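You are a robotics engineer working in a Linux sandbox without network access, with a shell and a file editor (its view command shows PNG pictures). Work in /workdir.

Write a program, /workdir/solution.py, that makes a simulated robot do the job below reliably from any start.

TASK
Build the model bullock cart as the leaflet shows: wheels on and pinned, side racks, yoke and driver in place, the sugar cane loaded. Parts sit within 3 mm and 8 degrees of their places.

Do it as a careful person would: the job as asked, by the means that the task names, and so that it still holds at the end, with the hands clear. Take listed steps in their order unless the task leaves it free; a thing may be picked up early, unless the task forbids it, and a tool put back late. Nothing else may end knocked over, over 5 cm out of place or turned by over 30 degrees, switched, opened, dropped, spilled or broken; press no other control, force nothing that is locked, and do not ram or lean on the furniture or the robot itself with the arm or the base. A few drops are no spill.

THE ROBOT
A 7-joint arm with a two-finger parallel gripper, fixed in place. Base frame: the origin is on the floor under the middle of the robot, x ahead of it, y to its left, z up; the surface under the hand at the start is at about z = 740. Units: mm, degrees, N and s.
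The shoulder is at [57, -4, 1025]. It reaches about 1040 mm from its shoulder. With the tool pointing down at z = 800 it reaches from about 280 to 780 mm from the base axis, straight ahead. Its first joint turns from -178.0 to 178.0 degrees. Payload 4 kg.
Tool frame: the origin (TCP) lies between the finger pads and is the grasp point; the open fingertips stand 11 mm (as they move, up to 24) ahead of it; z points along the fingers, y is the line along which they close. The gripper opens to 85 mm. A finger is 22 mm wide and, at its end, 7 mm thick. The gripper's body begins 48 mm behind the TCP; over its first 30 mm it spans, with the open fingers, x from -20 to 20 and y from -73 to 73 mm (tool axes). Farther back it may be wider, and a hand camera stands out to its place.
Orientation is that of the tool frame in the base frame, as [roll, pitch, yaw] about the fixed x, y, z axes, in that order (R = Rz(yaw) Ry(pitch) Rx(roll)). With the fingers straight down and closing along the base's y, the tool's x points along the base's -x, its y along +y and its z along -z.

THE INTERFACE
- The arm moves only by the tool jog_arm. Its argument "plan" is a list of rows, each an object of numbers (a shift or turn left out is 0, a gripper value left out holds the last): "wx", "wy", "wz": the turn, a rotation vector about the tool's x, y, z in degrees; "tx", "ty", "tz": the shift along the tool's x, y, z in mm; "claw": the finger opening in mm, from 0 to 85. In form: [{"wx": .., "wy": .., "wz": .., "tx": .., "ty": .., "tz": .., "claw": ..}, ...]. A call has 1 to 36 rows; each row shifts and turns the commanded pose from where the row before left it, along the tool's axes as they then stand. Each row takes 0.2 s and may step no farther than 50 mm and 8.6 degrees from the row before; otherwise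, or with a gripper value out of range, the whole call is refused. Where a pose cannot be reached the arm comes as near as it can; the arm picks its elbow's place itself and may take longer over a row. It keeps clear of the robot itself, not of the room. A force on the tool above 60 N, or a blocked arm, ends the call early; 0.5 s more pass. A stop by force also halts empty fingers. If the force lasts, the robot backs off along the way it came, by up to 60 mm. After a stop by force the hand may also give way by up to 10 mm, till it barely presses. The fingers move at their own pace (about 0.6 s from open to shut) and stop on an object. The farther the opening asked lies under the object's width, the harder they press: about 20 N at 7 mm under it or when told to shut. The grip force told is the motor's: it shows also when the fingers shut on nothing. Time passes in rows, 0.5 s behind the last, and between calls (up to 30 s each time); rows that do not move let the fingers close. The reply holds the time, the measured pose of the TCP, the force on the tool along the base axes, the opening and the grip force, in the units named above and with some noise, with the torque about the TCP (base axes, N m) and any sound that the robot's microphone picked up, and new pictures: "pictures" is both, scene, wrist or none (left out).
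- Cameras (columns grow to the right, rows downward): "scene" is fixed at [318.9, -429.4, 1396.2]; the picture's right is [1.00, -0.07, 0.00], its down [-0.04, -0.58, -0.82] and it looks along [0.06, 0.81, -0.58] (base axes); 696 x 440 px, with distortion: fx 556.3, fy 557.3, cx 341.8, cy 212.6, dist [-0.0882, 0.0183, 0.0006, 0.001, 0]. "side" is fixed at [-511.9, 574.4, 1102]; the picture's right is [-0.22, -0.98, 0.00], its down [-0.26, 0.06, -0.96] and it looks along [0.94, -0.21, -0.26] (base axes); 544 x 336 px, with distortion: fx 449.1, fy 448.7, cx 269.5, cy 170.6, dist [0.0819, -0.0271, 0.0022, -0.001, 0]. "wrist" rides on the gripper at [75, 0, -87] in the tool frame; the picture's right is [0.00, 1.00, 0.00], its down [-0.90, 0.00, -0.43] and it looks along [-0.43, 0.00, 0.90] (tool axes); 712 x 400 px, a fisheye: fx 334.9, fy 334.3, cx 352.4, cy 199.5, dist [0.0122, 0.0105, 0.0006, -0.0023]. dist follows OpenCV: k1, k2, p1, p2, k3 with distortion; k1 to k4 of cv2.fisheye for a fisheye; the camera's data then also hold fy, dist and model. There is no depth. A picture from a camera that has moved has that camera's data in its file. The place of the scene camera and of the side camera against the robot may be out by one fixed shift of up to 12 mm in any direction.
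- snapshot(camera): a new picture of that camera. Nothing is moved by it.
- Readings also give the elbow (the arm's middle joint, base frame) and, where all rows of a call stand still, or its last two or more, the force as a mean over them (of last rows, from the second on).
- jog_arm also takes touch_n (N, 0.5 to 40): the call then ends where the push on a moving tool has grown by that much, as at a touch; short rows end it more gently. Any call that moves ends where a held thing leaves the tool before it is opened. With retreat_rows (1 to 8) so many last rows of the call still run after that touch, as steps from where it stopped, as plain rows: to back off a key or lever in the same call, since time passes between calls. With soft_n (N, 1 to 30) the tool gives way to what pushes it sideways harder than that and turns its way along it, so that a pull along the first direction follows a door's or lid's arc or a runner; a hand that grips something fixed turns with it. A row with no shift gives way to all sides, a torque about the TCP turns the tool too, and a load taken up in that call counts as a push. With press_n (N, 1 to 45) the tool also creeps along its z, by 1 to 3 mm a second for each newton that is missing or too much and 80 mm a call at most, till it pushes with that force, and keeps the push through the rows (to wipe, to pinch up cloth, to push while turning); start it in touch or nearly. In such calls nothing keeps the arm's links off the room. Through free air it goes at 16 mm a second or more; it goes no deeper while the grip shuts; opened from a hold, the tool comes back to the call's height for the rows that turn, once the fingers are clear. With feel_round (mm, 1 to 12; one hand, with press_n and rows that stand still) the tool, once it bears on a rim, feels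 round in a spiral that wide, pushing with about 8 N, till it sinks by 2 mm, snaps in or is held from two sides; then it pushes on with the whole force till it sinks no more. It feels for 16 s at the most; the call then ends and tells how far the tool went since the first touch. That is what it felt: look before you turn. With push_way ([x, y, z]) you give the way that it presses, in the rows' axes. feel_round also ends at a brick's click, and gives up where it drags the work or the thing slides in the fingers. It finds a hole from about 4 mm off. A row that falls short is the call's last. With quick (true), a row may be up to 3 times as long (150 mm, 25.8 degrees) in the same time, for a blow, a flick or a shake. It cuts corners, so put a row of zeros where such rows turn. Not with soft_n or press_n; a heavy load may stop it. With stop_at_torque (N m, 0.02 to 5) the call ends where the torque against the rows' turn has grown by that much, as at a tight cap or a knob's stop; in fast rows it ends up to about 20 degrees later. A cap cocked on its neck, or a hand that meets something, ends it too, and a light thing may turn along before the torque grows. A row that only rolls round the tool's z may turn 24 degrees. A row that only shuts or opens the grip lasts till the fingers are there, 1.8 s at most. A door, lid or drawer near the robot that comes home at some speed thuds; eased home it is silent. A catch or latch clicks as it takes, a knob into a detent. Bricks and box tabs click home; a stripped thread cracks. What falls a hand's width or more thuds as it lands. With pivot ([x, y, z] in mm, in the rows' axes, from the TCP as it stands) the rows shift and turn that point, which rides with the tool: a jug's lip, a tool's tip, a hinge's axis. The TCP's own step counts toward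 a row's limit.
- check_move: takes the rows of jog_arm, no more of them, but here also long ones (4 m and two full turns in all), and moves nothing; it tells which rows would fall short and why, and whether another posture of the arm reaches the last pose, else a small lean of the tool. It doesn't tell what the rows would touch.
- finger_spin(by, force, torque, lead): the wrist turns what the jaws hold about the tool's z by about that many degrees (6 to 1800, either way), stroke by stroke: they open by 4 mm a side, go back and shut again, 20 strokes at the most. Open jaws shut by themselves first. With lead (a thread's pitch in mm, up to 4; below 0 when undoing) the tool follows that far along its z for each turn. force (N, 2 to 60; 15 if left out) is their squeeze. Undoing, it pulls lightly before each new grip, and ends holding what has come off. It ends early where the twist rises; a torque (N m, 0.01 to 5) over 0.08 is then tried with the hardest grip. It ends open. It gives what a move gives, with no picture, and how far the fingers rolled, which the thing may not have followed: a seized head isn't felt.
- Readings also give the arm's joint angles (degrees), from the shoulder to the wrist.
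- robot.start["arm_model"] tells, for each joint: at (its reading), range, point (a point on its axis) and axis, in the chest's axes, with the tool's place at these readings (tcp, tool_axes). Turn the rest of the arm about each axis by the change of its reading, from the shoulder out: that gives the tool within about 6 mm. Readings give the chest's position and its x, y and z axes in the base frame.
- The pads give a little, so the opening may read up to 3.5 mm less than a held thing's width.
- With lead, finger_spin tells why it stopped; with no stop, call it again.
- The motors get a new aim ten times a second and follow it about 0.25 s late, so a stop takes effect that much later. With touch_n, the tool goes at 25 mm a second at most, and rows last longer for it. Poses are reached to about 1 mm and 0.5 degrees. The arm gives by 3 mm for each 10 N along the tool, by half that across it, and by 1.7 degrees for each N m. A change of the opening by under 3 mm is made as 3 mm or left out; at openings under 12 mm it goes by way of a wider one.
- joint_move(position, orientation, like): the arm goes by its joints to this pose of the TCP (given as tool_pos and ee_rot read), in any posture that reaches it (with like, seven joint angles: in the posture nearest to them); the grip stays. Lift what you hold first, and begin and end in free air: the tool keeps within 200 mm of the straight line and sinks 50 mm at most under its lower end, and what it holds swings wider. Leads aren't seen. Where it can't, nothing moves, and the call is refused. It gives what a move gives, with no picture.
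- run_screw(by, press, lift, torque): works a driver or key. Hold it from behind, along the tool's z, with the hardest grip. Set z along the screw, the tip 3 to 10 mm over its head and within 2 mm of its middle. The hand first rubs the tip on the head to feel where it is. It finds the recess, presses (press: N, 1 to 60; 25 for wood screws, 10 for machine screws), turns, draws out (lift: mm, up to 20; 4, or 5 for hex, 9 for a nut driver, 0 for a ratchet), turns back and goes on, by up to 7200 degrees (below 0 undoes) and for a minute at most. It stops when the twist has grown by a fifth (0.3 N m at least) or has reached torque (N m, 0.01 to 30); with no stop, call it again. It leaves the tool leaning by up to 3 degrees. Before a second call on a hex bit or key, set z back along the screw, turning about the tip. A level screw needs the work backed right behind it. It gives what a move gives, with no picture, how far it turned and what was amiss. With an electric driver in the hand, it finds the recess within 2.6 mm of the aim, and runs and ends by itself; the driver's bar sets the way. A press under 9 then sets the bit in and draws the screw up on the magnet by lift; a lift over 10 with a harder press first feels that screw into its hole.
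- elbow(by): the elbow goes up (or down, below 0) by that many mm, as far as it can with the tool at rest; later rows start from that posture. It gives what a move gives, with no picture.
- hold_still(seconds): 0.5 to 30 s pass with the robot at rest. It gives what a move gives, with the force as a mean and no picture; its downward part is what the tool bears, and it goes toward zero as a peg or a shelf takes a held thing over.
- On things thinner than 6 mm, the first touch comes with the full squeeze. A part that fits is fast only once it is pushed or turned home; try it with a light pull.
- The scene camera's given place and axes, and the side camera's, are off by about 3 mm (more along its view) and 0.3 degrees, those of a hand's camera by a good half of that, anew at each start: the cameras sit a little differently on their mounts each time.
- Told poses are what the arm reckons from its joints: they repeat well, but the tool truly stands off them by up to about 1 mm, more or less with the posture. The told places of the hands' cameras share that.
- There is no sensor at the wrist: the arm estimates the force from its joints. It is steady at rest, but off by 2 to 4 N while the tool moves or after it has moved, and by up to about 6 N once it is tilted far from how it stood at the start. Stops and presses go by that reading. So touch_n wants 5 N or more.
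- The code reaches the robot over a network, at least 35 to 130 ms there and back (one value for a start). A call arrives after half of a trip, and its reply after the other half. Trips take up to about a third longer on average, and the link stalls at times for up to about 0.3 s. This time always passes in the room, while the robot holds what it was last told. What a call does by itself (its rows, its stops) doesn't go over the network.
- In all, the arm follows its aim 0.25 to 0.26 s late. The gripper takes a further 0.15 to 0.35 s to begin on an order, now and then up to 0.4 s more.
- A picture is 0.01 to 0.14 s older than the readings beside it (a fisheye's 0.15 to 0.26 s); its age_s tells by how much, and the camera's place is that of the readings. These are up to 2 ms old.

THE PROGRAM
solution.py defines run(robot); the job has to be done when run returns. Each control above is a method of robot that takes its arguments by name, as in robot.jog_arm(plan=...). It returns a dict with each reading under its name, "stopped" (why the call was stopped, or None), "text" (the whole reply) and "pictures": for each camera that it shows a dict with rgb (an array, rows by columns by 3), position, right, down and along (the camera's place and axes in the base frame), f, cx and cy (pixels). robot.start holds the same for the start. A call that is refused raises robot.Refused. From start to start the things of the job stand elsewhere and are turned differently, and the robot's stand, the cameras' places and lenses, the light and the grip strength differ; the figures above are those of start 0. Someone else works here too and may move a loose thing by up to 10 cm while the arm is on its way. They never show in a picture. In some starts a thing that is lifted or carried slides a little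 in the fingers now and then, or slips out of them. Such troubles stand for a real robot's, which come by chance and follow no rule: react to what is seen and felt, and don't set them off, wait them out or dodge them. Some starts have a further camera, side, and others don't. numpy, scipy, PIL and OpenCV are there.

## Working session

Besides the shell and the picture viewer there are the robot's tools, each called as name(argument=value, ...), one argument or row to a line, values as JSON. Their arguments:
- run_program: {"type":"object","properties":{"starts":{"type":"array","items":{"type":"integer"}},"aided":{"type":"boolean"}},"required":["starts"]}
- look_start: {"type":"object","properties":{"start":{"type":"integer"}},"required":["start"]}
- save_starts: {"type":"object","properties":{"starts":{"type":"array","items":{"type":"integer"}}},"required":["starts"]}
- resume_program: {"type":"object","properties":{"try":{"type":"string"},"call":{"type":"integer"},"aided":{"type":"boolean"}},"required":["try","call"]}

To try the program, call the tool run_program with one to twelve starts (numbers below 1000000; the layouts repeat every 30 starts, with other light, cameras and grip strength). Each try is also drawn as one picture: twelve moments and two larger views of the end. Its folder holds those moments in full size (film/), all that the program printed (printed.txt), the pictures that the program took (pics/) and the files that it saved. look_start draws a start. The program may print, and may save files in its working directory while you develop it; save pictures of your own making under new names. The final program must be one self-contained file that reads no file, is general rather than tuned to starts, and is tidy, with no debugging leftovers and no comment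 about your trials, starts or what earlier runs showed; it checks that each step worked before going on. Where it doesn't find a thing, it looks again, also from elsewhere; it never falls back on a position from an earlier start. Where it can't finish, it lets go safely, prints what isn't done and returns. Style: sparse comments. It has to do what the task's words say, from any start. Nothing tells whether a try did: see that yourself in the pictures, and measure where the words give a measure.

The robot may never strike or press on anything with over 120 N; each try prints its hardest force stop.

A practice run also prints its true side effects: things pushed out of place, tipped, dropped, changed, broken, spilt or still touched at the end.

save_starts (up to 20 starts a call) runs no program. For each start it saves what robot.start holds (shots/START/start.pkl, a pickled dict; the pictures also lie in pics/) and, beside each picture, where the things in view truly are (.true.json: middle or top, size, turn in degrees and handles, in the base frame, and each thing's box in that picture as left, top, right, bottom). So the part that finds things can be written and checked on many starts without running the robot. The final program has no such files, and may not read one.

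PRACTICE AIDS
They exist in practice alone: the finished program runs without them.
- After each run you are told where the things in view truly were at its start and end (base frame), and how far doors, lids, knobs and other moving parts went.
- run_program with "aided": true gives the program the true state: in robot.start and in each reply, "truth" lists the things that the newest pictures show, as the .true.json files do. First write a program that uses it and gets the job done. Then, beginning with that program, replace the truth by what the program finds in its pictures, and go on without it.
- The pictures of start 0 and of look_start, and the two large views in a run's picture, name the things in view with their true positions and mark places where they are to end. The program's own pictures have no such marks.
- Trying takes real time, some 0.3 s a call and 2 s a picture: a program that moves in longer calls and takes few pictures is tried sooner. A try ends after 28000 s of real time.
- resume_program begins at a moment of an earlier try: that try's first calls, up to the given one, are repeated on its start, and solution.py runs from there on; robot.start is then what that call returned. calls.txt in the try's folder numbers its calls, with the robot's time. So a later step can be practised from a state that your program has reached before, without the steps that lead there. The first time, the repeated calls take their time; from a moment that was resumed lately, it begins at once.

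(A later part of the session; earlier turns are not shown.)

```bash
cd /workdir; ls; ls runs; wc -l src/*.py; cat build.py
```

```text
build.py
dev
pics
runs
shots
solution.py
src
start0
tab.py
003_start0
004_start0
005_start0
006_start0
007_start10
007_start12
007_start15
007_start2
007_start21
007_start28
007_start4
007_start6
008_start27
009_start27
009_start3
  185 src/a_geometry.py
  262 src/b_models.py
  317 src/c_vision.py
  170 src/d_world.py
  248 src/e_plan.py
  508 src/f_task.py
 1690 total
import glob,re,sys
src=''.join(open(f).read() for f in sorted(glob.glob('/workdir/src/*.py')))
if 'final' in sys.argv: src=''.join(l for l in src.splitlines(True) if not re.match(r'\s*dbg\w*\(',l))
else: src+='\n'+open('/workdir/dev/hooks.py').read()+''.join('\n'+open(f).read() for f in sys.argv[1:])
open('/workdir/solution.py','w').write(src); compile(src,'s','exec'); print(len(src.splitlines()),'lines')
```

```bash
cd /workdir; cat src/a_geometry.py src/b_models.py
```

```text
"""Builds the model bullock cart: wheels, linch pins, side racks, yoke, driver, sugar cane.

Everything is found by fitting solid models to the wrist camera's pictures.
Poses are 4x4 matrices in the base frame; lengths are in mm, angles in degrees.
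"""
from collections import namedtuple
from contextlib import suppress
from functools import cached_property, lru_cache
from itertools import product

import cv2
import numpy as np
from scipy.ndimage import gaussian_filter1d, median_filter
from scipy.spatial import ConvexHull
from scipy.spatial.transform import Rotation

TABLE = 740.0
X, Y, Z = np.eye(3)
inv = np.linalg.inv
norm = np.linalg.norm
rng = np.random.default_rng(0)


class Trouble(Exception):
    pass


# ---------------------------------------------------------------- geometry

def unit(v):
    return v / (norm(v, axis=-1, keepdims=True) + 1e-12)


def motion(step):
    """Pose (or poses) from a shift and a rotation vector."""
    step = np.asarray(step, float)
    T = np.zeros(step.shape[:-1] + (4, 4))
    T[..., :3, :3] = Rotation.from_rotvec(step[..., 3:], degrees=True).as_matrix()
    T[..., :3, 3] = step[..., :3]
    T[..., 3, 3] = 1
    return T


def shift(x=0, y=0, z=0):
    return motion([x, y, z, 0, 0, 0])


def turn(axis, degrees):
    return motion([0, 0, 0, *(axis * degrees)])


def rotvec(T):
    return Rotation.from_matrix(T[..., :3, :3]).as_rotvec(degrees=True)


def carry(T, points):
    return points @ np.swapaxes(T[..., :3, :3], -1, -2) + T[..., None, :3, 3]


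def nudge(T, step):
    """Shifts a pose and turns it about its own origin, along the base axes."""
    step = motion(step)
    result = step @ T
    result[..., :3, 3] = T[..., :3, 3] + step[..., :3, 3]
    return result


def moved(T, by):
    return shift(*by) @ T


def swing(a, b):
    """The shortest turn from one direction to another, as a step."""
    return np.r_[0, 0, 0, unit(np.cross(a, b)) * angle(a, b)]


def turned(A, B):
    return norm(rotvec(inv(A) @ B), axis=-1)


def frame(origin, z, x):
    z = unit(z)
    x = unit(x - z * (x @ z))
    T = shift(*origin)
    T[:3, :3] = np.column_stack([x, np.cross(z, x), z])
    return T


def angle(a, b):
    return np.degrees(np.arccos(np.clip((unit(a) * unit(b)).sum(-1), -1, 1)))


def bearing(v):
    return np.degrees(np.arctan2(v[1], v[0]))


def wrap(degrees):
    return (degrees + 180) % 360 - 180


class Solid:
    """A convex piece of one colour."""

    def __init__(self, colour, corners):
        self.colour = COLOUR[colour]
        self.corners = np.array(corners, float)
        self.hull = ConvexHull(self.corners)
        self.planes = np.unique(self.hull.equations.round(5) + 0.0, axis=0)
        self.middle = (self.corners.min(0) + self.corners.max(0)) / 2
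        self.radius = norm(self.corners - self.middle, axis=1).max()

    def distance(self, points):
        return (points @ self.planes[:, :3].T + self.planes[:, 3]).max(1)

    def pierce(self, origin, rays):
        slope = rays @ self.planes[:, :3].T
        reach = -(self.planes[:, :3] @ origin + self.planes[:, 3]) / np.where(slope == 0, 1e-12, slope)
        enter = np.where(slope < 0, reach, 0).max(1)
        leave = np.where(slope >= 0, reach, np.inf).min(1)
        return np.where(enter < leave, enter, np.inf)

    def surface(self, spacing):
        """Rows of point, normal, colour."""
        a, b, c = self.corners[self.hull.simplices].transpose(1, 0, 2)
        area = norm(np.cross(b - a, c - a), axis=1) / 2
        count = int(area.sum() / spacing ** 2) + 1
        k = np.searchsorted(area.cumsum(), (np.arange(count) + 0.5) / count * area.sum())
        u, v = np.sqrt(rng.random((count, 1))), rng.random((count, 1))
        points = a[k] + u * (b[k] - a[k]) + u * v * (c[k] - b[k])
        return np.column_stack([points, self.hull.equations[k, :3], np.full(count, self.colour)])

    def edges(self, spacing):
        """Rows of point, direction, the normals on both sides, length, colour."""
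        rows, normals = [], self.hull.equations[:, :3]
        for face, (corners, others) in enumerate(zip(self.hull.simplices, self.hull.neighbors)):
            for k, other in enumerate(others):
                if other > face and normals[face] @ normals[other] < 0.99999:
                    a, b = self.corners[np.delete(corners, k)]
                    count = max(1, round(norm(b - a) / spacing))
                    rest = [*unit(b - a), *normals[face], *normals[other], norm(b - a) / count, self.colour]
                    rows += [[*(a + (b - a) * (i + 0.5) / count), *rest] for i in range(count)]
        return np.array(rows)


def span(size):
    return (-size, size) if np.isscalar(size) else size


def box(colour, xs, ys, zs):
    return Solid(colour, [(x, y, z) for x in span(xs) for y in span(ys) for z in span(zs)])


def lathe(colour, axis, at, profile):
    """Turned piece; the profile lists (place along the axis, radius)."""
    count = 4 * int(np.ceil(2 * np.sqrt(max(r for _, r in profile))))
    t = np.arange(count)[:, None] * 2 * np.pi / count
    ring = np.cos(t) * np.roll(axis, 1) + np.sin(t) * np.roll(axis, 2)
    return Solid(colour, np.vstack([np.add(at, axis * h) + ring * r for h, r in profile]))


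def rod(colour, axis, at, ends, radius):
    return lathe(colour, axis, at, [(h, radius) for h in span(ends)])


def ball(colour, axis, at, length, radius):
    t = np.radians(np.arange(-75, 76, 25))
    return lathe(colour, axis, at, list(zip(length * np.sin(t), radius * np.cos(t))))


def cast(placed, origin, rays):
    """Depth and colour of what the rays meet first, given (solids, pose) pairs."""
    depth = np.full(len(rays), np.inf)
    colour = np.full(len(rays), COLOUR["table"])
    for solids, pose in placed:
        start, local = (origin - pose[:3, 3]) @ pose[:3, :3], rays @ pose[:3, :3]
        for solid in solids:
            to = solid.middle - start
            k = np.nonzero(local @ to > np.sqrt(to @ to - solid.radius ** 2)
                           if norm(to) > solid.radius else np.ones(len(rays), bool))[0]
            hit = solid.pierce(start, local[k])
            nearer = hit < depth[k]
            depth[k[nearer]], colour[k[nearer]] = hit[nearer], solid.colour
    return depth, colour


# ---------------------------------------------------------------- models

# Ranges of hue, saturation and brightness (relative to the table's).
PALETTE = {
    "any": ((-180, 180), (0, 1), (0, 9)),
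    "table": ((-180, 180), (0, .16), (.6, 1.15)),
    "white": ((-180, 180), (0, .2), (1.05, 9)),
    "dark": ((-180, 180), (0, 1), (0, .7)),
    "hole": ((-180, 180), (0, 1), (0, .9)),
    "red": ((-12, 12), (.4, 1), (.25, 9)),
    "skin": ((15, 36), (.3, .8), (.4, 9)),
    "wood": ((24, 35), (.33, .48), (.4, 9)),
    "orange": ((18, 56), (.28, 1), (.7, 9)),
    "brass": ((30, 80), (.52, 1), (.2, 9)),
    "glint": ((39, 70), (.22, 1), (.8, 9)),
    "yellow": ((40, 68), (.2, 1), (.5, 9)),
    "green": ((105, 165), (.22, 1), (.2, 9)),
    "blue": ((-150, -120), (.35, 1), (.25, 9)),
    "purple": ((-65, -18), (.22, 1), (.2, 9)),
}
COLOUR = {name: k for k, name in enumerate(PALETTE)}
SIDES = (-1, 1)
AMPLE = 20.0
ORIGIN = (0, 0, 0)
UPRIGHT = np.eye(4)
OUTLOOKS = unit(np.array([p for p in np.ndindex(5, 5, 5) if 0 in p or 4 in p]) - 2.0)


class Bulk:
    def __init__(self, solids):
        self.solids = solids
        self.corners = np.vstack([s.corners for s in solids])
        self.size = norm(np.ptp(self.corners, axis=0))
        self.low, self.high = self.corners.min(0) - AMPLE, self.corners.max(0) + AMPLE

    def gap(self, points):
        points = points[((points > self.low) & (points < self.high)).all(1)]
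        gap = AMPLE
        for solid in self.solids if len(points) else ():
            near = points[norm(points - solid.middle, axis=1) < solid.radius + gap]
            gap = min(gap, solid.distance(near).min(initial=AMPLE))
        return gap


class Shape(Bulk):
    def __init__(self, solids, spacing, key, rests=None):
        super().__init__(solids)
        self.key, self.rests = COLOUR[key], rests
        self.edges = np.vstack([s.edges(spacing / 2) for s in solids if s.colour != COLOUR["any"]])
        skin = self.outside(np.vstack([s.surface(spacing / 2) for s in solids]))
        skin = skin[rng.permutation(len(skin))]
        self.cloud = np.vstack([skin[:len(skin) // 4, :3], self.outside(self.corners)])
        telling = skin[:, 6] != COLOUR["any"]
        self.dots = skin[telling if rests else telling & (skin[:, 5] > 0.3)][:1200]

    @cached_property
    def exposed(self):
        """For each outlook, which dots the thing itself leaves in sight."""
        sights = [(eye, self.dots[:, :3] - eye) for eye in OUTLOOKS * 300]
        return np.array([cast([(self.solids, UPRIGHT)], eye, unit(to))[0] > norm(to, axis=1) - 4 for eye, to in sights])

    def outside(self, rows):
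        return rows[np.all([s.distance(rows[:, :3]) > -0.02 for s in self.solids], axis=0)]


def cart_shape():
    """Origin on the table under the axle's middle; the bullocks stand towards -y."""
    solids = [box("green", 88, (-245.4, 65), (6, 11.8)), box("any", 88, (-245.4, 65), (0, 6)),
              box("yellow", 37.2, (-90.3, 60.3), (64, 78)),
              box("red", 41.5, 9.7, (12, 64.5)), box("red", 6, (-210.5, -90), (64, 73.6)),
              box("red", 3.7, (-202, -194.5), (73.5, 91.5)), rod("hole", Z, (0, -74.4, 77.9), 0.15, 5.5),
              lathe("dark", X, (0, 0, 55.8), [(-85, 4), (-83, 5.85), (83, 5.85), (85, 4)])]
    for s in SIDES:
        solids += [rod("hole", Z, (28 * s, 40.1 * t, 77.9), 0.15, 3.5) for t in SIDES]
        solids += [box("any", (37 * s - 19, 37 * s + 19), (-190, -98), (12, 80)),
                   box("any", (37 * s - 16, 37 * s + 16), (-240, -208), (45, 92)),
                   box("any", (37 * s - 12, 37 * s + 12), (-208, -190), (45, 72))]
    return Shape(solids, 5, "green")


def leaflet_shape():
    """Origin at the middle of its foot; it leans back towards +y and is known by the green in its pictures."""
    lower_edges = [[(-194, 184), (-173, 171), (-126, 194)], [(-114, 182), (-95, 171), (-66, 186)],
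                   [(-35, 182), (-16, 171), (15, 186)], [(134, 172), (166, 153), (195, 166)],
                   [(-110, 45), (-92, 32), (-46, 54)], [(-31, 56), (2, 35), (74, 69)],
                   [(88, 38), (196, 38)], [(88, 88), (168, 88)]]
    lean = turn(X, -27)
    solids = [Solid("green", carry(lean, np.array([(x, y, z + up) for x, z in ends for y in (-0.5, 0) for up in (0, 10)])))
              for line in lower_edges for ends in zip(line, line[1:])]
    solids += [Solid("any", carry(lean, box("any", 212, (0, 4), (0, 299)).corners)), box("any", 150, (10, 140), (0, 12))]
    return Shape(solids, 8, "green")


def wheel_shape():
    solids = [rod("dark", Z, ORIGIN, 6, 42.4)]
    for s in SIDES:
        solids += [rod("red", Z, (0, 0, 6 * s), 0.1, 41.3), rod("any", Z, (0, 0, 6 * s), 0.2, 33),
                   lathe("red", Z, ORIGIN, [(0, 13), (12 * s, 10.5)]), rod("hole", Z, (0, 0, 12 * s), 0.1, 6.6)]
    return Shape(solids, 3, "red", [UPRIGHT, turn(Y, 90)])


def pin_shape():
    solids = [lathe("brass", Z, ORIGIN, [(0, 6), (12, 6), (14, 4.5)]), rod("brass", Z, ORIGIN, (-14, 0), 2)]
    return Shape(solids, 1.5, "brass", [UPRIGHT, turn(Y, 90), turn(Y, 180)])


def rack_shape():
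    solids = [box("blue", 4, 52, (-13, -6)), box("blue", 4, 52, (13, 23)), box("any", 2.3, 48, (-6, 13))]
    solids += [rod("any", Z, (0, 40 * s, 0), (-23, -13), 3) for s in SIDES]
    return Shape(solids, 2.5, "blue", [UPRIGHT, UPRIGHT, turn(Y, 90), turn(Y, 180)])


def yoke_shape():
    solids = [box("orange", 12.9, 9, 6.5)]
    for s in SIDES:
        solids += [rod("orange", X, ORIGIN, (13 * s, 50 * s), 6.5), rod("green", X, (47.9 * s, 0, 0), 2, 6.6),
                   lathe("orange", X, ORIGIN, [(51 * s, 4), (56 * s, 6.4), (60 * s, 4.5)]),
                   box("hole", 4.5, 4.5, (6.4 * s, 6.6 * s))]
    return Shape(solids, 2.5, "orange", [UPRIGHT, turn(X, 90)])


def doll_shape():
    """It faces its -y."""
    at = (0, 0, -29.5)
    solids = [rod("white", Z, at, (0, 10), 5), lathe("white", Z, at, [(10, 10), (11.5, 11.5), (35, 11.5), (40, 5)]),
              rod("yellow", Z, at, (26.5, 28.5), 11.7), ball("skin", Z, (0, 0, 18.5), 9, 9),
              lathe("red", Z, at, [(52, 9.4), (57.5, 8.7), (58.7, 4)])]
    return Shape(solids, 2, "red", [UPRIGHT, turn(Y, 90)])


def cane_shape():
    sticks = [(0, 0)] + [(11 * np.cos(t), 11 * np.sin(t)) for t in np.arange(6) * np.pi / 3]
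    return Shape([rod("purple", Y, (x, 0, z), 63, 5.5) for x, z in sticks], 3.5, "purple", [UPRIGHT])


SHAPES = {"cart": cart_shape(), "board": Shape([box("wood", 120, 140, (0, 20))], 7, "wood"),
          "leaflet": leaflet_shape(), "wheel": wheel_shape(), "pin": pin_shape(), "rack": rack_shape(),
          "yoke": yoke_shape(), "driver": doll_shape(), "cane": cane_shape()}


def fingertip(opening):
    """How far the fingertips stand ahead of the TCP."""
    return np.sqrt(57.5 ** 2 - (opening / 2 - 5.7) ** 2) - 33


def slabs(colour, half_width, outline):
    return [Solid(colour, [(x, s * y, z) for x in span(half_width) for y, z in outline]) for s in SIDES]


@lru_cache(maxsize=None)
def fingers(opening):
    """The fingers as the camera sees them, in the tool frame; the pads come first."""
    def disc(y, z):
        return [(y + 6.5 * np.cos(a), z + 6.5 * np.sin(a)) for a in np.arange(8) * np.pi / 4]

    h, t = opening / 2, fingertip(opening)
    crank = 0.58 - np.arcsin((h - 5.7) / 57.5)
    elbow = disc(30.6 + 31.7 * np.cos(crank), -85 + 31.7 * np.sin(crank))
    return (slabs("dark", (-10.6, 9.1), [(h + y, t - z) for y in (0, 3.05) for z in (0, 35.3)])
            + slabs("hole", (-10.6, 9.1), [(h + y, t - z) for y in (3.05, 8.35) for z in (0, 35.3)])
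            + slabs("any", 9, [(h + 8, t - 7), (h + 13, t - 7), (h + 15, t - 14), (h + 15, t - 44), (h + 3, t - 44)])
            + slabs("any", 9, disc(h + 7, t - 46) + disc(h + 24.5, t - 53))
            + slabs("any", 15, disc(h + 7, t - 46) + disc(12.7, -79))
            + slabs("any", 15, disc(h + 24.5, t - 53) + elbow + disc(30.6, -85)) + [box("any", 38, 40, (-140, -63))])


@lru_cache(maxsize=None)
def hand(opening):
    """All of the gripper and the wrist that could touch something."""
    h, t = opening / 2, fingertip(opening)
    return Bulk(slabs("any", 11, [(h + y, t - z) for y in (0, 8) for z in (0, 41)]) + fingers(opening)[4:]
                + [rod("any", Z, ORIGIN, (-360, -135), 48), box("any", (-57, -30), 25, (-116, -76)),
                   box("any", (38, 101), 25, (-116, -78)), box("any", (35, 82), 49, (-201, -134))])


class Body:
    def __init__(self, kind, pose, shape=None):
        self.kind, self.pose, self.shape = kind, pose, shape or SHAPES[kind]
        self.seat, self.doubted = None, False

    @property
    def at(self):
        return self.pose[:3, 3]


def grips_at(tip, approach, closing, width, cost):
    """Tool poses in the part's frame, with the camera on either side, that put the fingertips at `tip`."""
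    approach = unit(np.array(approach, float))
    origin = np.subtract(tip, approach * fingertip(width))
    return [Grip(frame(origin, approach, s * np.cross(closing, approach)), width, cost) for s in SIDES]


def slant(down, aside, degrees):
    return np.cos(np.radians(degrees)) * down + np.sin(np.radians(degrees)) * aside


def corner_grips(corner, degrees, width, cost):
    """Slanted grips on a round part, with the pads' corner at (x, z) on the side away from the hand."""
    tip = np.array([corner[0], 0, corner[1]]) + 11 * slant(X, -Z, degrees)
    return grips_at(tip, slant(-Z, -X, degrees), Y, width, cost)


def all_grips():
    grips = {"wheel": grips_at((24, 0, 0), -X, Z, 12, 0),
             "pin": grips_at((4, 0, 2), -Z, Y, 12, 0) + grips_at((0, 0, 3), -Z, Y, 12, 6),
             "driver": grips_at((0, 0, -8), -Z, Y, 23, 0), "rack": [], "yoke": [], "cane": []}
    for degrees in (20, 32, 45, 58):
        tip = np.array([4, 0, 3.8]) + 11 * slant(-X, Z, degrees)
        grips["wheel"] += grips_at(tip, slant(-Z, -X, degrees), Y, 23, 40)
    for degrees, z in ((32, 6), (45, 6.5), (58, 9.5), (75, 15), (90, 18), (120, 18), (135, 14)):
        grips["pin"] += corner_grips((-4.6, z), degrees, 12, 40)
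    for degrees, z in ((25, -6), (45, -2), (58, 1), (75, 3), (90, 5), (120, 6), (135, 4)):
        grips["driver"] += corner_grips((-10, z), degrees, 23, 30) + corner_grips((-4.5, z), degrees, 23, 70)
    for degrees in (0, 20, 45):
        for z in (2, 8):
            grips["rack"] += grips_at((0, 0, z + degrees / 10), slant(-Z, Y, degrees), X, 8, degrees / 2 + z)
        grips["yoke"] += grips_at((0, 0, -4.3 + degrees / 6), slant(-Z, X, degrees), Y, 18, degrees / 2)
    for degrees, y in ((-16, 67), (-8, 62), (0, 59), (20, 59), (45, 59)):
        grips["cane"] += grips_at((0, y, -9 + abs(degrees) / 8), slant(-Z, -Y, degrees), X, 33, abs(degrees) / 2 + y - 59)
    for degrees in (-45, 0, 45):
        grips["rack"] += grips_at((11 * abs(np.sin(np.radians(degrees))) - 2.8, 0, 5), slant(-X, Y, degrees), Z, 36, 40)
    for degrees in (0, 30, 60, 90, 120, 150):
        approach = slant(-Z, Y, degrees)
        grips["yoke"] += grips_at(28 * X + 2.5 * approach, approach, np.cross(approach, X), 13, 50)
    grips["cane"] += grips_at((0, 0, -9), -Z, X, 33, 5)
    return grips


Grip = namedtuple("Grip", "pose width cost")
GRIPS = all_grips()

# The turns under which a part looks the same.
SPINS = [turn(Z, a) for a in range(0, 360, 15)]
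HALVES = [UPRIGHT, turn(Z, 180)]
TURNS = {"wheel": [flip @ spin for flip in (UPRIGHT, turn(X, 180)) for spin in SPINS], "pin": SPINS, "driver": SPINS,
         "rack": HALVES, "yoke": [flip @ half for flip in (UPRIGHT, turn(X, 180)) for half in HALVES],
         "cane": [turn(Y, a) @ half for a in range(0, 360, 60) for half in HALVES]}
ROUND = ("wheel", "pin", "driver")
# How a part can be set down for a new grip.
LAYS = {"wheel": [turn(Y, 90), UPRIGHT], "pin": [UPRIGHT, turn(Y, 90)], "driver": [UPRIGHT, turn(Y, 90)],
        "rack": [turn(X, 90), turn(Y, 90)], "yoke": [UPRIGHT, turn(X, 90)], "cane": [UPRIGHT]}


class Seat:
    """A part's place on the cart; the part goes in along `way` and engages `entry` mm before it is home."""

    def __init__(self, kind, pose, way, entry, drops=(0,)):
        self.kind, self.pose, self.way, self.entry, self.drops = kind, pose, way, entry, drops

    def on(self, base):
        return Seat(self.kind, base @ self.pose, base[:3, :3] @ self.way, self.entry, self.drops)


SEATS = ([Seat("wheel", shift(54.3 * s, 0, 55.8) @ turn(Y, -90), -s * X, 42.7) for s in SIDES]
         + [Seat("pin", shift(74.3 * s, 0, 61.8), -Z, 14, (0, 4, 7)) for s in SIDES]
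         + [Seat("rack", shift(28 * s, 0, 91), -Z, 10) for s in SIDES]
         + [Seat("yoke", shift(0, -198.2, 80), -Z, 18.5), Seat("driver", shift(0, -74.4, 97.5), -Z, 10, (0, 4)),
            Seat("cane", shift(0, 7, 93), -Z, 36)])
# What stands on the table, in the order in which it is best told from the rest.
STOCK = ("cart", "board", "board", "leaflet", "cane", "rack", "rack", "wheel", "wheel", "yoke", "driver", "pin", "pin")
```

```bash
cd /workdir; cat src/c_vision.py src/d_world.py
```

```text
# ---------------------------------------------------------------- vision

def colour_table():
    """How well each cell of the colour cube, in units of the table's grey, suits each colour."""
    def within(value, low, high, soft):
        return np.clip(1 + np.minimum(value - low, high - value) / soft, 0, 1)

    cube = np.stack(np.meshgrid(*[(np.arange(64) + 0.5) / 32] * 3, indexing="ij"), -1).astype(np.float32)
    hue, sat, value = cv2.cvtColor(cube.reshape(64, -1, 3), cv2.COLOR_RGB2HSV).reshape(-1, 3).T
    columns = [within(wrap(hue - np.mean(h)) + np.mean(h), *h, 6) * within(sat, *s, 0.08) * within(value, *v, 0.15)
               for h, s, v in PALETTE.values()]
    columns[COLOUR["brass"]] = np.maximum(columns[COLOUR["brass"]], columns[COLOUR["glint"]])
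    return np.stack(columns, 1).astype(np.float32)


SUITS = colour_table()
COARSE = 3


def sample(image, uv):
    uv = uv.astype(np.float32)
    return cv2.remap(image, uv[..., 0], uv[..., 1], cv2.INTER_CUBIC, borderMode=cv2.BORDER_REPLICATE)


class Camera:
    """What is learnt about the wrist camera: its true seat and its colour cast."""

    def __init__(self):
        self.mount = np.eye(4)
        self.tints = []


class View:
    def __init__(self, camera, picture, tool, opening):
        self.camera, self.tool, self.opening = camera, tool, opening
        self.told = frame(picture["position"], np.array(picture["along"]), np.array(picture["right"]))
        self.focal = np.array([picture["f"], picture["fy"]], np.float32)
        self.centre = np.array([picture["cx"], picture["cy"]], np.float32)
        self.dist = [float(k) for k in picture["dist"]]
        self.rgb = picture["rgb"].astype(np.float32)
        self.size = np.array(self.rgb.shape[1::-1])
        u, v = np.meshgrid(*[np.arange(COARSE // 2, n + COARSE // 2, COARSE) for n in self.size])
        self.grid = np.stack([u, v], -1)
        self.free = np.isinf(self.render([])[0]) & (self.rgb.max(2) > 3)
        self.cells = self.balance()

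    @property
    def pose(self):
        return self.told @ self.camera.mount

    def balance(self):
        """Each pixel's cell in the colour cube."""
        value = self.rgb.mean(2) + 1
        tints = self.rgb / value[..., None]
        tint = np.median(self.camera.tints, axis=0) if self.camera.tints else np.ones(3, np.float32)
        for width in (0.3, 0.15, 0.1):
            grey = self.free & (np.ptp(tints / tint, axis=2) < width) & (value > 75)
            clean = grey & (self.rgb.max(2) < 250)
            if clean.mean() > 0.08:
                tint = np.median(tints[clean][::9], axis=0)
        if clean.mean() > 0.2:
            self.camera.tints.append(tint)
        usual = np.median(value[grey]) if grey.mean() > 0.03 else 160
        total, count = (cv2.blur(a.astype(np.float32), (121, 121)) for a in (value * grey, grey))
        scaled = np.minimum(self.rgb / tint, 255 / tint.max()) / ((total + 0.2 * usual) / (count + 0.2))[..., None]
        cell = (scaled / np.maximum(scaled.max(2, keepdims=True) / 1.99, 1) * 32).astype(np.int32)
        return cell[..., 0] * 4096 + cell[..., 1] * 64 + cell[..., 2]

    @cached_property
    def grain(self):
        """How much each pixel is like the broad warm surface round it, however that is exposed."""
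        window = 2 * int(10000 / max(self.told[2, 3] - TABLE, 120)) + 1
        contrast = abs(self.rgb - cv2.medianBlur(self.rgb.astype(np.uint8), window)).max(2)
        warm = SUITS[:, [COLOUR["orange"], COLOUR["glint"]]].max(1)[self.cells]
        return np.clip((45 - contrast) / 15, 0, 1) * warm

    def stretch(self, theta):
        t, k = theta * theta, self.dist
        return 1 + t * (k[0] + t * (k[1] + t * (k[2] + t * k[3])))

    def pixels(self, local):
        r = np.hypot(local[..., 0], local[..., 1]) + 1e-6
        theta = np.minimum(np.arctan2(r, local[..., 2]), 1.5)
        return local[..., :2] * (theta * self.stretch(theta) / r)[..., None] * self.focal + self.centre

    def project(self, points):
        return self.pixels(carry(inv(self.pose), points))

    def rays(self, uv):
        m = (uv - self.centre) / self.focal
        r = theta = norm(m, axis=-1, keepdims=True) + 1e-9
        for _ in range(4):
            theta = r / self.stretch(theta)
        return np.concatenate([m * np.sin(theta) / r, np.cos(theta)], -1) @ self.pose[:3, :3].T

    def index(self, uv, margin=0):
        """Row and column of pixels, and which of them lie in the picture."""
        k = (uv + 0.5).astype(np.int32)
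        u, v = np.clip(k[..., 0], margin, self.size[0] - 1 - margin), np.clip(k[..., 1], margin, self.size[1] - 1 - margin)
        return (v, u), (u == k[..., 0]) & (v == k[..., 1])

    def trace(self, bodies, uv):
        placed = [(b.shape.solids, b.pose) for b in bodies] + [(fingers(round(self.opening, 1)), self.tool)]
        return cast(placed, self.pose[:3, 3], self.rays(uv))

    def render(self, bodies):
        maps = self.trace(bodies, self.grid.reshape(-1, 2))
        return [m.reshape(self.grid.shape[:2]).repeat(COARSE, 0).repeat(COARSE, 1)[:self.size[1], :self.size[0]]
                for m in maps]

    def explain(self, bodies):
        """Notes how far the known things are, and how well they account for each pixel."""
        depth, colour = self.render(bodies)
        self.depth = np.where((self.rgb.max(2) > 3) & (self.rgb.min(2) < 235), depth, 0).astype(np.float32)
        self.known = self.grain * (colour == COLOUR["wood"])
        for c in np.unique(colour):
            region = cv2.dilate((colour == c).astype(np.uint8), np.ones((7, 7), np.uint8)) > 0
            self.known[region] = np.maximum(self.known[region], SUITS[self.cells[region], c])

    def weigh(self, shape, poses, count):
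        """Per pose: the share of the dots in sight, of those that suit their pixel, and of those that are news."""
        local = (inv(self.pose) @ poses).astype(np.float32)
        dots = shape.dots[:count].astype(np.float32)
        outlook = (np.einsum("ij,ijk->ik", -local[:, :3, 3], local[:, :3, :3]) @ OUTLOOKS.T).argmax(1)
        points = carry(local, dots[:, :3])
        normals = dots[:, 3:6] @ np.swapaxes(local[:, :3, :3], 1, 2)
        distance = np.sqrt(np.einsum("ijk,ijk->ij", points, points))
        at, inside = self.index(self.pixels(points))
        seen = np.maximum(-np.einsum("ijk,ijk->ij", points, normals) / distance, 0)
        seen *= inside & (distance < self.depth[at] + 5) & shape.exposed[outlook, :count]
        suit = seen * SUITS[self.cells[at], dots[:, 6].astype(int)]
        return np.array([seen.mean(1), suit.mean(1), (suit * (1 - self.known[at])).mean(1)])

    def edges(self, body, others, reach):
        """Pairs points on the body's outline with the picture's edges, up to `reach` pixels away."""
        rows = body.shape.edges
        eye = carry(inv(body.pose), self.pose[None, :3, 3]) - rows[:, :3]
        rim = ((rows[:, 6:9] * eye).sum(1) > 0) != ((rows[:, 9:12] * eye).sum(1) > 0)
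        rows, distance = rows[rim], norm(eye[rim], axis=1)
        uv, ahead, aside = (self.project(carry(body.pose, rows[:, :3] + 0.1 * step))
                            for step in (0, rows[:, 3:6], rows[:, 6:9] + rows[:, 9:12]))
        run = unit(ahead - uv)
        out = run[:, ::-1] * (1, -1)
        out *= np.sign(((aside - uv) * out).sum(1, keepdims=True))
        colour = rows[:, 13].astype(int)
        keep = self.index(uv, 4)[1]
        depth, colours = (m.reshape(3, -1) for m in self.trace(others + [body], np.vstack(
            [uv - 0.7 * out, uv + 0.7 * out, uv + 2.5 * out])))
        keep &= (colours[0] == colour) & (colours[1] != colour) & (colours[2] != colour)
        keep &= (depth[0] > distance - 6) & (depth[2] > distance - 12)
        weight = rows[:, 12] * norm(ahead - uv, axis=1) * 10
        rows, uv, run, out, colour, weight = (a[keep] for a in (rows, uv, run, out, colour, weight))
        if not len(rows):
            return np.zeros((0, 9))

        steps = np.arange(-reach - 2, reach + 2.1, 0.5)
        line = uv[:, None] + steps[:, None] * out[:, None]
        profile = sum(sample(self.rgb, line + k * run[:, None]) for k in (-1, 0, 1)) / 3
        slope = norm(profile[:, 5:-3] - profile[:, 3:-5], axis=2)
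        suit = SUITS[self.cells[self.index(line)[0]], colour[:, None]]
        appeal = np.sqrt(slope) * (0.15 + suit[:, :-8]) * (1.6 - suit[:, 8:])
        steps = steps[4:-4]
        best = (appeal / (1 + (steps / (reach + 1)) ** 2)).argmax(1)
        near = np.abs(steps - steps[best, None]) < 1.6
        peak = (slope * near).max(1)
        mass = np.maximum(slope - 0.6 * peak[:, None], 0) * near + 1e-9
        found = uv + out * ((mass * steps).sum(1) / mass.sum(1))[:, None]
        return np.column_stack([rows[:, :3], found, out, weight, peak > 9])


def weigh(shape, poses, views, count):
    return sum(view.weigh(shape, poses, count) for view in views)


def merit(shape, poses, views, count):
    seen, suit, news = weigh(shape, poses, views, count)
    lowest = carry(poses, shape.dots[:count, :3])[..., 2].min(1) - TABLE
    if not shape.rests:
        lowest = 0
    return news - 0.7 * (seen - suit) - 0.03 * np.maximum(-lowest - 3, 0) - 0.0005 * np.maximum(lowest - 12, 0)


def climb(shape, pose, views, spread, rounds=12):
    """Random search for the pose that covers most of the thing's colours."""
    spread = np.array(spread, float)
    for k in range(rounds):
        steps = rng.normal(size=(70, 6)) * spread * (rng.random((70, 6)) < 0.7)
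        steps[0] = 0
        merits = merit(shape, nudge(pose, steps), views, 200 if k < rounds - 3 else 500)
        pose = nudge(pose, steps[np.argsort(-merits)[:4]].T @ (0.55, 0.25, 0.12, 0.08))
        spread *= 0.82
    return pose


def guesses(shape, view, near, radius, heading, count=1000):
    """Poses that put a point of the thing's key colour on a pixel of that colour; half are set square to `heading`."""
    news = cv2.blur(SUITS[view.cells, shape.key] * (1 - view.known) * (view.depth > 0), (3, 3))
    _, blobs = cv2.connectedComponents((news > 0.4).astype(np.uint8))
    v, u = np.nonzero(blobs)
    eye, rays = view.pose[:3, 3], view.rays(np.column_stack([u, v]))
    ground = eye + rays * (TABLE + 20 - eye[2]) / np.minimum(rays[:, 2:], -0.05)
    chance = np.bincount(blobs[v, u])[blobs[v, u]] ** -0.7 * news[v, u] ** 2
    chance = chance * (norm(ground[:, :2] - near[:2], axis=1) < radius + shape.size / 2 + 40)
    if not chance.any():
        return np.zeros((0, 4, 4))
    rays = rays[rng.choice(len(u), count, p=chance / chance.sum())]
    rests = np.array(shape.rests or [UPRIGHT])
    yaws = np.where(rng.random(count) < 0.5, rng.normal(heading, 10, count), rng.uniform(-180, 180, count))
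    poses = nudge(rests[rng.integers(len(rests), size=count)], np.outer(yaws, [0] * 5 + [1]))
    marks = shape.dots[shape.dots[:, 6] == shape.key, :3]
    marks = carry(poses, marks[rng.integers(len(marks), size=(count, 1))])[:, 0]
    support = rng.choice([0, 0, 0, 6, 12, 20, 27, 78], count) if shape.rests else 0
    poses[:, 2, 3] = TABLE + support - (poses[:, 2, :3] @ shape.corners.T).min(1)
    distance = (poses[:, 2, 3] + marks[:, 2] - eye[2]) / rays[:, 2]
    poses[:, :3, 3] = eye + rays * distance[:, None] - marks
    return poses[(distance > 0) & (norm(poses[:, :2, 3] - near[:2], axis=1) < radius)]


def spread_of(shape, scale=1.0):
    step = scale * min(2 + shape.size / 12, 20)
    return [step, step, step, 10 * scale, 10 * scale, 18 * scale] if shape.rests else [step, step, 0, 0, 0, 8 * scale]


def search(shape, views, near, radius, heading):
    """The likeliest poses of a thing, given what the views have been told is there already."""
    def ranked(poses):
        return poses[np.argsort(-merit(shape, poses, views, 100))[:300]]

    poses = np.vstack([guesses(shape, view, near, radius, heading) for view in views])
    if not len(poses):
        return []
    poses = ranked(poses)
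    tries = np.repeat(poses[None], 9, 0)
    tries[1:] = nudge(tries[1:].reshape(-1, 4, 4),
                      rng.normal(size=(8 * len(poses), 6)) * spread_of(shape, 0.5)).reshape(8, -1, 4, 4)
    picks = merit(shape, tries.reshape(-1, 4, 4), views, 100).reshape(9, -1).argmax(0)
    starts = []
    for pose in ranked(tries[picks, np.arange(len(poses))]):
        close = [p for p in starts if norm(p[:2, 3] - pose[:2, 3]) < shape.size / 2]
        alike = [p for p in close if not shape.rests or angle(p[2, :3], pose[2, :3]) < 30]
        if len(starts) < 8 and len(close) < 4 and len(alike) < 2:
            starts.append(pose)
    return [climb(shape, pose, views, spread_of(shape, 0.7)) for pose in starts]


def solve(misses, weights, spread, step, reach):
    """Robust least squares for a step that is expected within `spread` of zero."""
    spread = np.asarray(spread, float)
    for _ in range(4):
        miss = misses(step)
        slopes = np.column_stack([(misses(step + 0.01 * e) - miss) / 0.01 for e in np.eye(len(step))])
        scale = max(reach ** 2 / 20, 0.5, 1.5 * np.median(abs(miss)))
        w = weights / (1 + (miss / scale) ** 2) / scale ** 2 / 8
        step = step - np.linalg.solve(slopes.T @ (w[:, None] * slopes) + np.diag(spread ** -2),
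                                      slopes.T @ (w * miss) + step * spread ** -2)
    return step


def misses_of(view, pairs, pose):
    return ((view.project(carry(pose, pairs[:, :3])) - pairs[:, 3:5]) * pairs[:, 5:7]).sum(1)


def refine(body, views, others, spread, reaches=(6, 3, 2, 2), axes=None):
    """Fits the body's outline to the pictures; returns the share of the outline that meets an edge.

    The spread is told along and about `axes`. A seventh unknown is how much glare and blur widen the thing.
    """
    axes = shift(*body.at) if axes is None else axes
    anchor, step = inv(axes) @ body.pose, np.zeros(7)

    def misses(step):
        pose = axes @ motion(step[:6]) @ anchor
        return np.concatenate([misses_of(v, p, pose) for v, p in zip(views, pairs)]) + step[6]

    for reach in reaches:
        pairs = [view.edges(body, others, reach) for view in views]
        length, real = np.vstack(pairs)[:, 7:].T
        if length.sum() < 20:
            return 0.0
        step = solve(misses, length * real, [*spread, 0.25], step, reach)
        body.pose = axes @ motion(step[:6]) @ anchor
    return float((length * real * (abs(misses(step)) < 1)).sum() / length.sum())


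def calibrate(camera, views):
    """Finds how the camera truly sits from where the finger pads appear."""
    def misses(step):
        camera.mount = motion(step)
        return np.concatenate([misses_of(v, p, v.tool) for v, p in zip(views, pairs)])

    step = np.zeros(6)
    pads = Shape(fingers(round(views[0].opening, 1))[:4], 2, "dark")
    for reach in (10, 8, 5, 3, 2):
        pairs = [view.edges(Body("pads", view.tool, pads), [], reach) for view in views]
        step = solve(misses, np.vstack(pairs)[:, 7:].prod(1) / len(views), [1.3, 1.3, 1.8, 0.2, 0.2, 0.2], step, reach)
        camera.mount = motion(step)


def eye_marks(doll, view):
    """Round the doll's head at the height of its eyes, per degree of bearing: how dark a spot is there, and how well seen."""
    t = np.radians(np.arange(360))
    out = np.column_stack([np.cos(t), np.sin(t), 0 * t])
    rings = np.array([doll.at + doll.pose[:3, 2] * z + out * 8.85 for z in (19.5, 20.2, 20.9)])
    light = sample(view.rgb, view.project(rings))[..., 0].mean(0) + 1
    dark = np.clip(1 - light / median_filter(light, 55, mode="wrap"), 0, 1)
    facing = out @ unit((view.pose[:3, 3] - doll.at) * (1, 1, 0))
    return dark, np.clip((facing - 0.3) * 2, 0, 1)


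def gaze(marks):
    """The bearing in which the doll looks, and how plainly both eyes were seen."""
    dark = sum(d * w for d, w in marks) / np.maximum(sum(w for _, w in marks), 0.7)
    dark = gaussian_filter1d(dark, 4, mode="wrap")
    pair = np.sqrt(np.roll(dark, 22) * np.roll(dark, -22))
    return pair.argmax(), pair.max()


# ---------------------------------------------------------------- what is where

Fit = namedtuple("Fit", "pose seen suit news outline")


def levelled(pose):
    return shift(*pose[:2, 3], TABLE) @ turn(Z, bearing(pose[:3, 0]))


def squared(kind, pose):
    """The same pose, with a round part's x axis pointing up or else away from the robot."""
    if kind not in ROUND:
        return pose
    return frame(pose[:3, 3], pose[:3, 2], Z if 4 < angle(pose[:3, 2], Z) < 176 else pose[:3, 3] * (1, 1, 0))


def rested(kind, pose, within):
    """The pose with its most nearly upright axis set upright, if that takes only a small turn."""
    pose = squared(kind, pose)
    axis = pose[:3, np.argmax(abs(pose[2, :3]))]
    axis = axis * np.sign(axis[2])
    return nudge(pose, swing(axis, Z)) if angle(axis, Z) < within else pose


def stood_up(kind, pose):
    pose = max((pose @ t for t in TURNS.get(kind, [UPRIGHT])), key=lambda p: p[2, 2])
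    middle = shift(*SHAPES[kind].dots[:, :3].mean(0))
    return nudge(pose @ middle, swing(pose[:3, 2] + 1e-6 * X, Z)) @ inv(middle)


def sound(fit):
    return fit.seen > 0.08 and fit.suit > 0.45 and fit.news > 0.18 and fit.outline > 0.45


class World:
    def __init__(self):
        self.bodies = []

    def all(self, kind):
        return [b for b in self.bodies if b.kind == kind]

    def besides(self, *bodies):
        return [b for b in self.bodies if b not in bodies]

    @property
    def cart(self):
        return self.all("cart")[0]

    def missing(self):
        return [kind for k, kind in enumerate(STOCK) if STOCK[:k + 1].count(kind) > len(self.all(kind))]

    def put(self, body, pose):
        """What is on the cart goes with it."""
        for rider in self.bodies:
            if body.kind == "cart" and rider.seat:
                rider.pose = pose @ inv(body.pose) @ rider.pose
        body.pose = squared(body.kind, pose)

    def fit(self, kind, pose, views, others):
        """Refines a pose and judges it; the views must have been told of the others."""
        body = Body(kind, pose)
        if body.shape.rests:
            body.pose = rested(kind, pose, 25 if kind == "pin" else 10)
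            lean = 1.5 if kind == "pin" and abs(body.pose[2, :3]).max() > 0.999 else 4
            outline = refine(body, views, others, [5, 5, 5, lean, lean, 10])
        else:
            body.pose = levelled(pose)
            outline = refine(body, views, others, [8, 8, 1.5, 0.3, 0.3, 4], (10, 6, 3, 2, 2))
        seen, suit, news = weigh(body.shape, body.pose[None], views, 1200)[:, 0]
        return Fit(body.pose, seen, suit / (seen + 1e-9), news / (seen + 1e-9), outline)

    def rating(self, kind, fit, others):
        """Colour and outline speak for a pose; floating in the air or being upset speaks against it."""
        shape = SHAPES[kind]
        points = carry(fit.pose, shape.cloud)
        gap = points[:, 2].min() - TABLE
        for other in others:
            if gap > 3 and norm(other.at - fit.pose[:3, 3]) < other.shape.size + shape.size / 2:
                local = carry(inv(other.pose), points[points[:, 2] < fit.pose[2, 3] + 5])
                gap = min(gap, *(s.distance(local).min() for s in other.shape.solids))
        colour = (fit.news - 0.7 * (1 - fit.suit)) * min(fit.seen / 0.3, 1) + 0.1 * fit.seen
        upright = max((fit.pose @ t)[2, 2] for t in TURNS.get(kind, [UPRIGHT]))
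        return float(colour + fit.outline - 0.03 * max(gap - 3, 0) - 0.15 * (1 - upright))

    def best(self, kind, poses, views, others, expected=None):
        def worth(fit):
            return self.rating(kind, fit, others) + (0 if expected is None else 0.3 - norm((fit.pose - expected)[:3, 3]) / 300)

        merits = merit(SHAPES[kind], np.array(poses), views, 1200) if poses else []
        likely = [poses[k] for k in np.argsort(merits)[::-1][:5] if merits[k] > 0.4 * max(merits) - 0.05]
        if expected is not None:
            likely.append(expected)
        elif self.all("cart"):
            likely += [self.cart.pose @ s.pose for s in SEATS if s.kind == kind and all(b.seat is not s for b in others)]
        fits = [self.fit(kind, pose, views, others) for pose in likely]
        for fit in fits[:]:
            if kind in ("yoke", "rack", "pin") and turned(fit.pose, stood_up(kind, fit.pose)) > 4:
                fits.append(self.fit(kind, stood_up(kind, fit.pose), views, others))
        dbg(kind, [(f.pose[:3, 3].round(1).tolist(), round(angle(f.pose[:3, 2], Z)), *np.round(f[1:], 2).tolist(), round(self.rating(kind, f, others), 2)) for f in fits], level=2)
        fit = max(filter(sound, fits), default=None, key=worth)
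        return fit if fit and worth(fit) > 0.95 else None

    def locate(self, body, views, radius=140):
        """Finds a known thing again at or near its place."""
        riders = [b for b in self.bodies if b.seat and body.kind == "cart"]
        others = self.besides(body)
        for view in views:
            view.explain(others)
        shape = body.shape
        fit = None if shape.rests else self.fit(body.kind, body.pose, views, others)
        if not (fit and fit.suit > 0.45 and fit.outline > 0.6):
            if riders:
                others = self.besides(body, *riders)
                for view in views:
                    view.explain(others)
            poses = search(shape, views, body.at, radius, bearing(body.pose[:3, 0]))
            poses.append(climb(shape, body.pose, views, spread_of(shape, 0.6)))
            fit = self.best(body.kind, poses, views, others, body.pose)
        if fit:
            self.put(body, fit.pose)
        dbg_fit("locate", body, fit, views)
        return fit

    def astray(self, body, views):
        """Whether the pictures show the body's place without it; the views must have been told of all bodies."""
        seen, suit, _ = weigh(body.shape, body.pose[None], views, 400)[:, 0]
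        if seen < 0.08 * len(views):
            return False
        if body.kind in ("cart", "board"):
            pairs = [view.edges(body, self.besides(body), 8) for view in views]
            close = np.concatenate([abs(misses_of(v, p, body.pose)) < 6 for v, p in zip(views, pairs)])
            length, real = np.vstack(pairs)[:, 7:].T
            return (length * real * close).sum() < 0.45 * length.sum() - 30
        return suit < (0.15 if body.shape.size < 70 else 0.4) * seen

    def gone(self, bodies, views):
        for view in views:
            view.explain(self.bodies)
        return [body for body in bodies if self.astray(body, views)]

    def review(self, views, *skip):
        """Follows things that were moved, and forgets the parts that these views don't show any more."""
        for body in self.gone([b for b in self.besides(*skip) if not b.seat], views):
            if not self.locate(body, views) and body.shape.rests:
                dbg("lost", body.kind)
                self.bodies.remove(body)

    def discover(self, views):
        for kind in self.missing():
            for view in views:
                view.explain(self.bodies)
            near = self.cart.at if self.all("cart") else views[len(views) // 2].tool[:3, 3]
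            for _ in range(3):
                poses = search(SHAPES[kind], views, near, 400 if kind == "leaflet" else 700, bearing(near) - 90)
                fit = self.best(kind, poses, views, self.bodies)
                if fit:
                    self.bodies.append(Body(kind, squared(kind, fit.pose)))
                    dbg_fit("found", self.bodies[-1], fit, views)
                    break

    def error(self, part, seat):
        """A part's offset from a seat, in the cart's axes, and its angle to it."""
        pose = inv(self.cart.pose) @ part.pose
        if part.kind in ROUND:
            tilt = min(angle((pose @ t)[:3, 2], seat.pose[:3, 2]) for t in TURNS[part.kind][::24])
        else:
            tilt = turned(seat.pose, pose @ np.array(TURNS[part.kind])).min()
        return pose[:3, 3] - seat.pose[:3, 3], tilt
```

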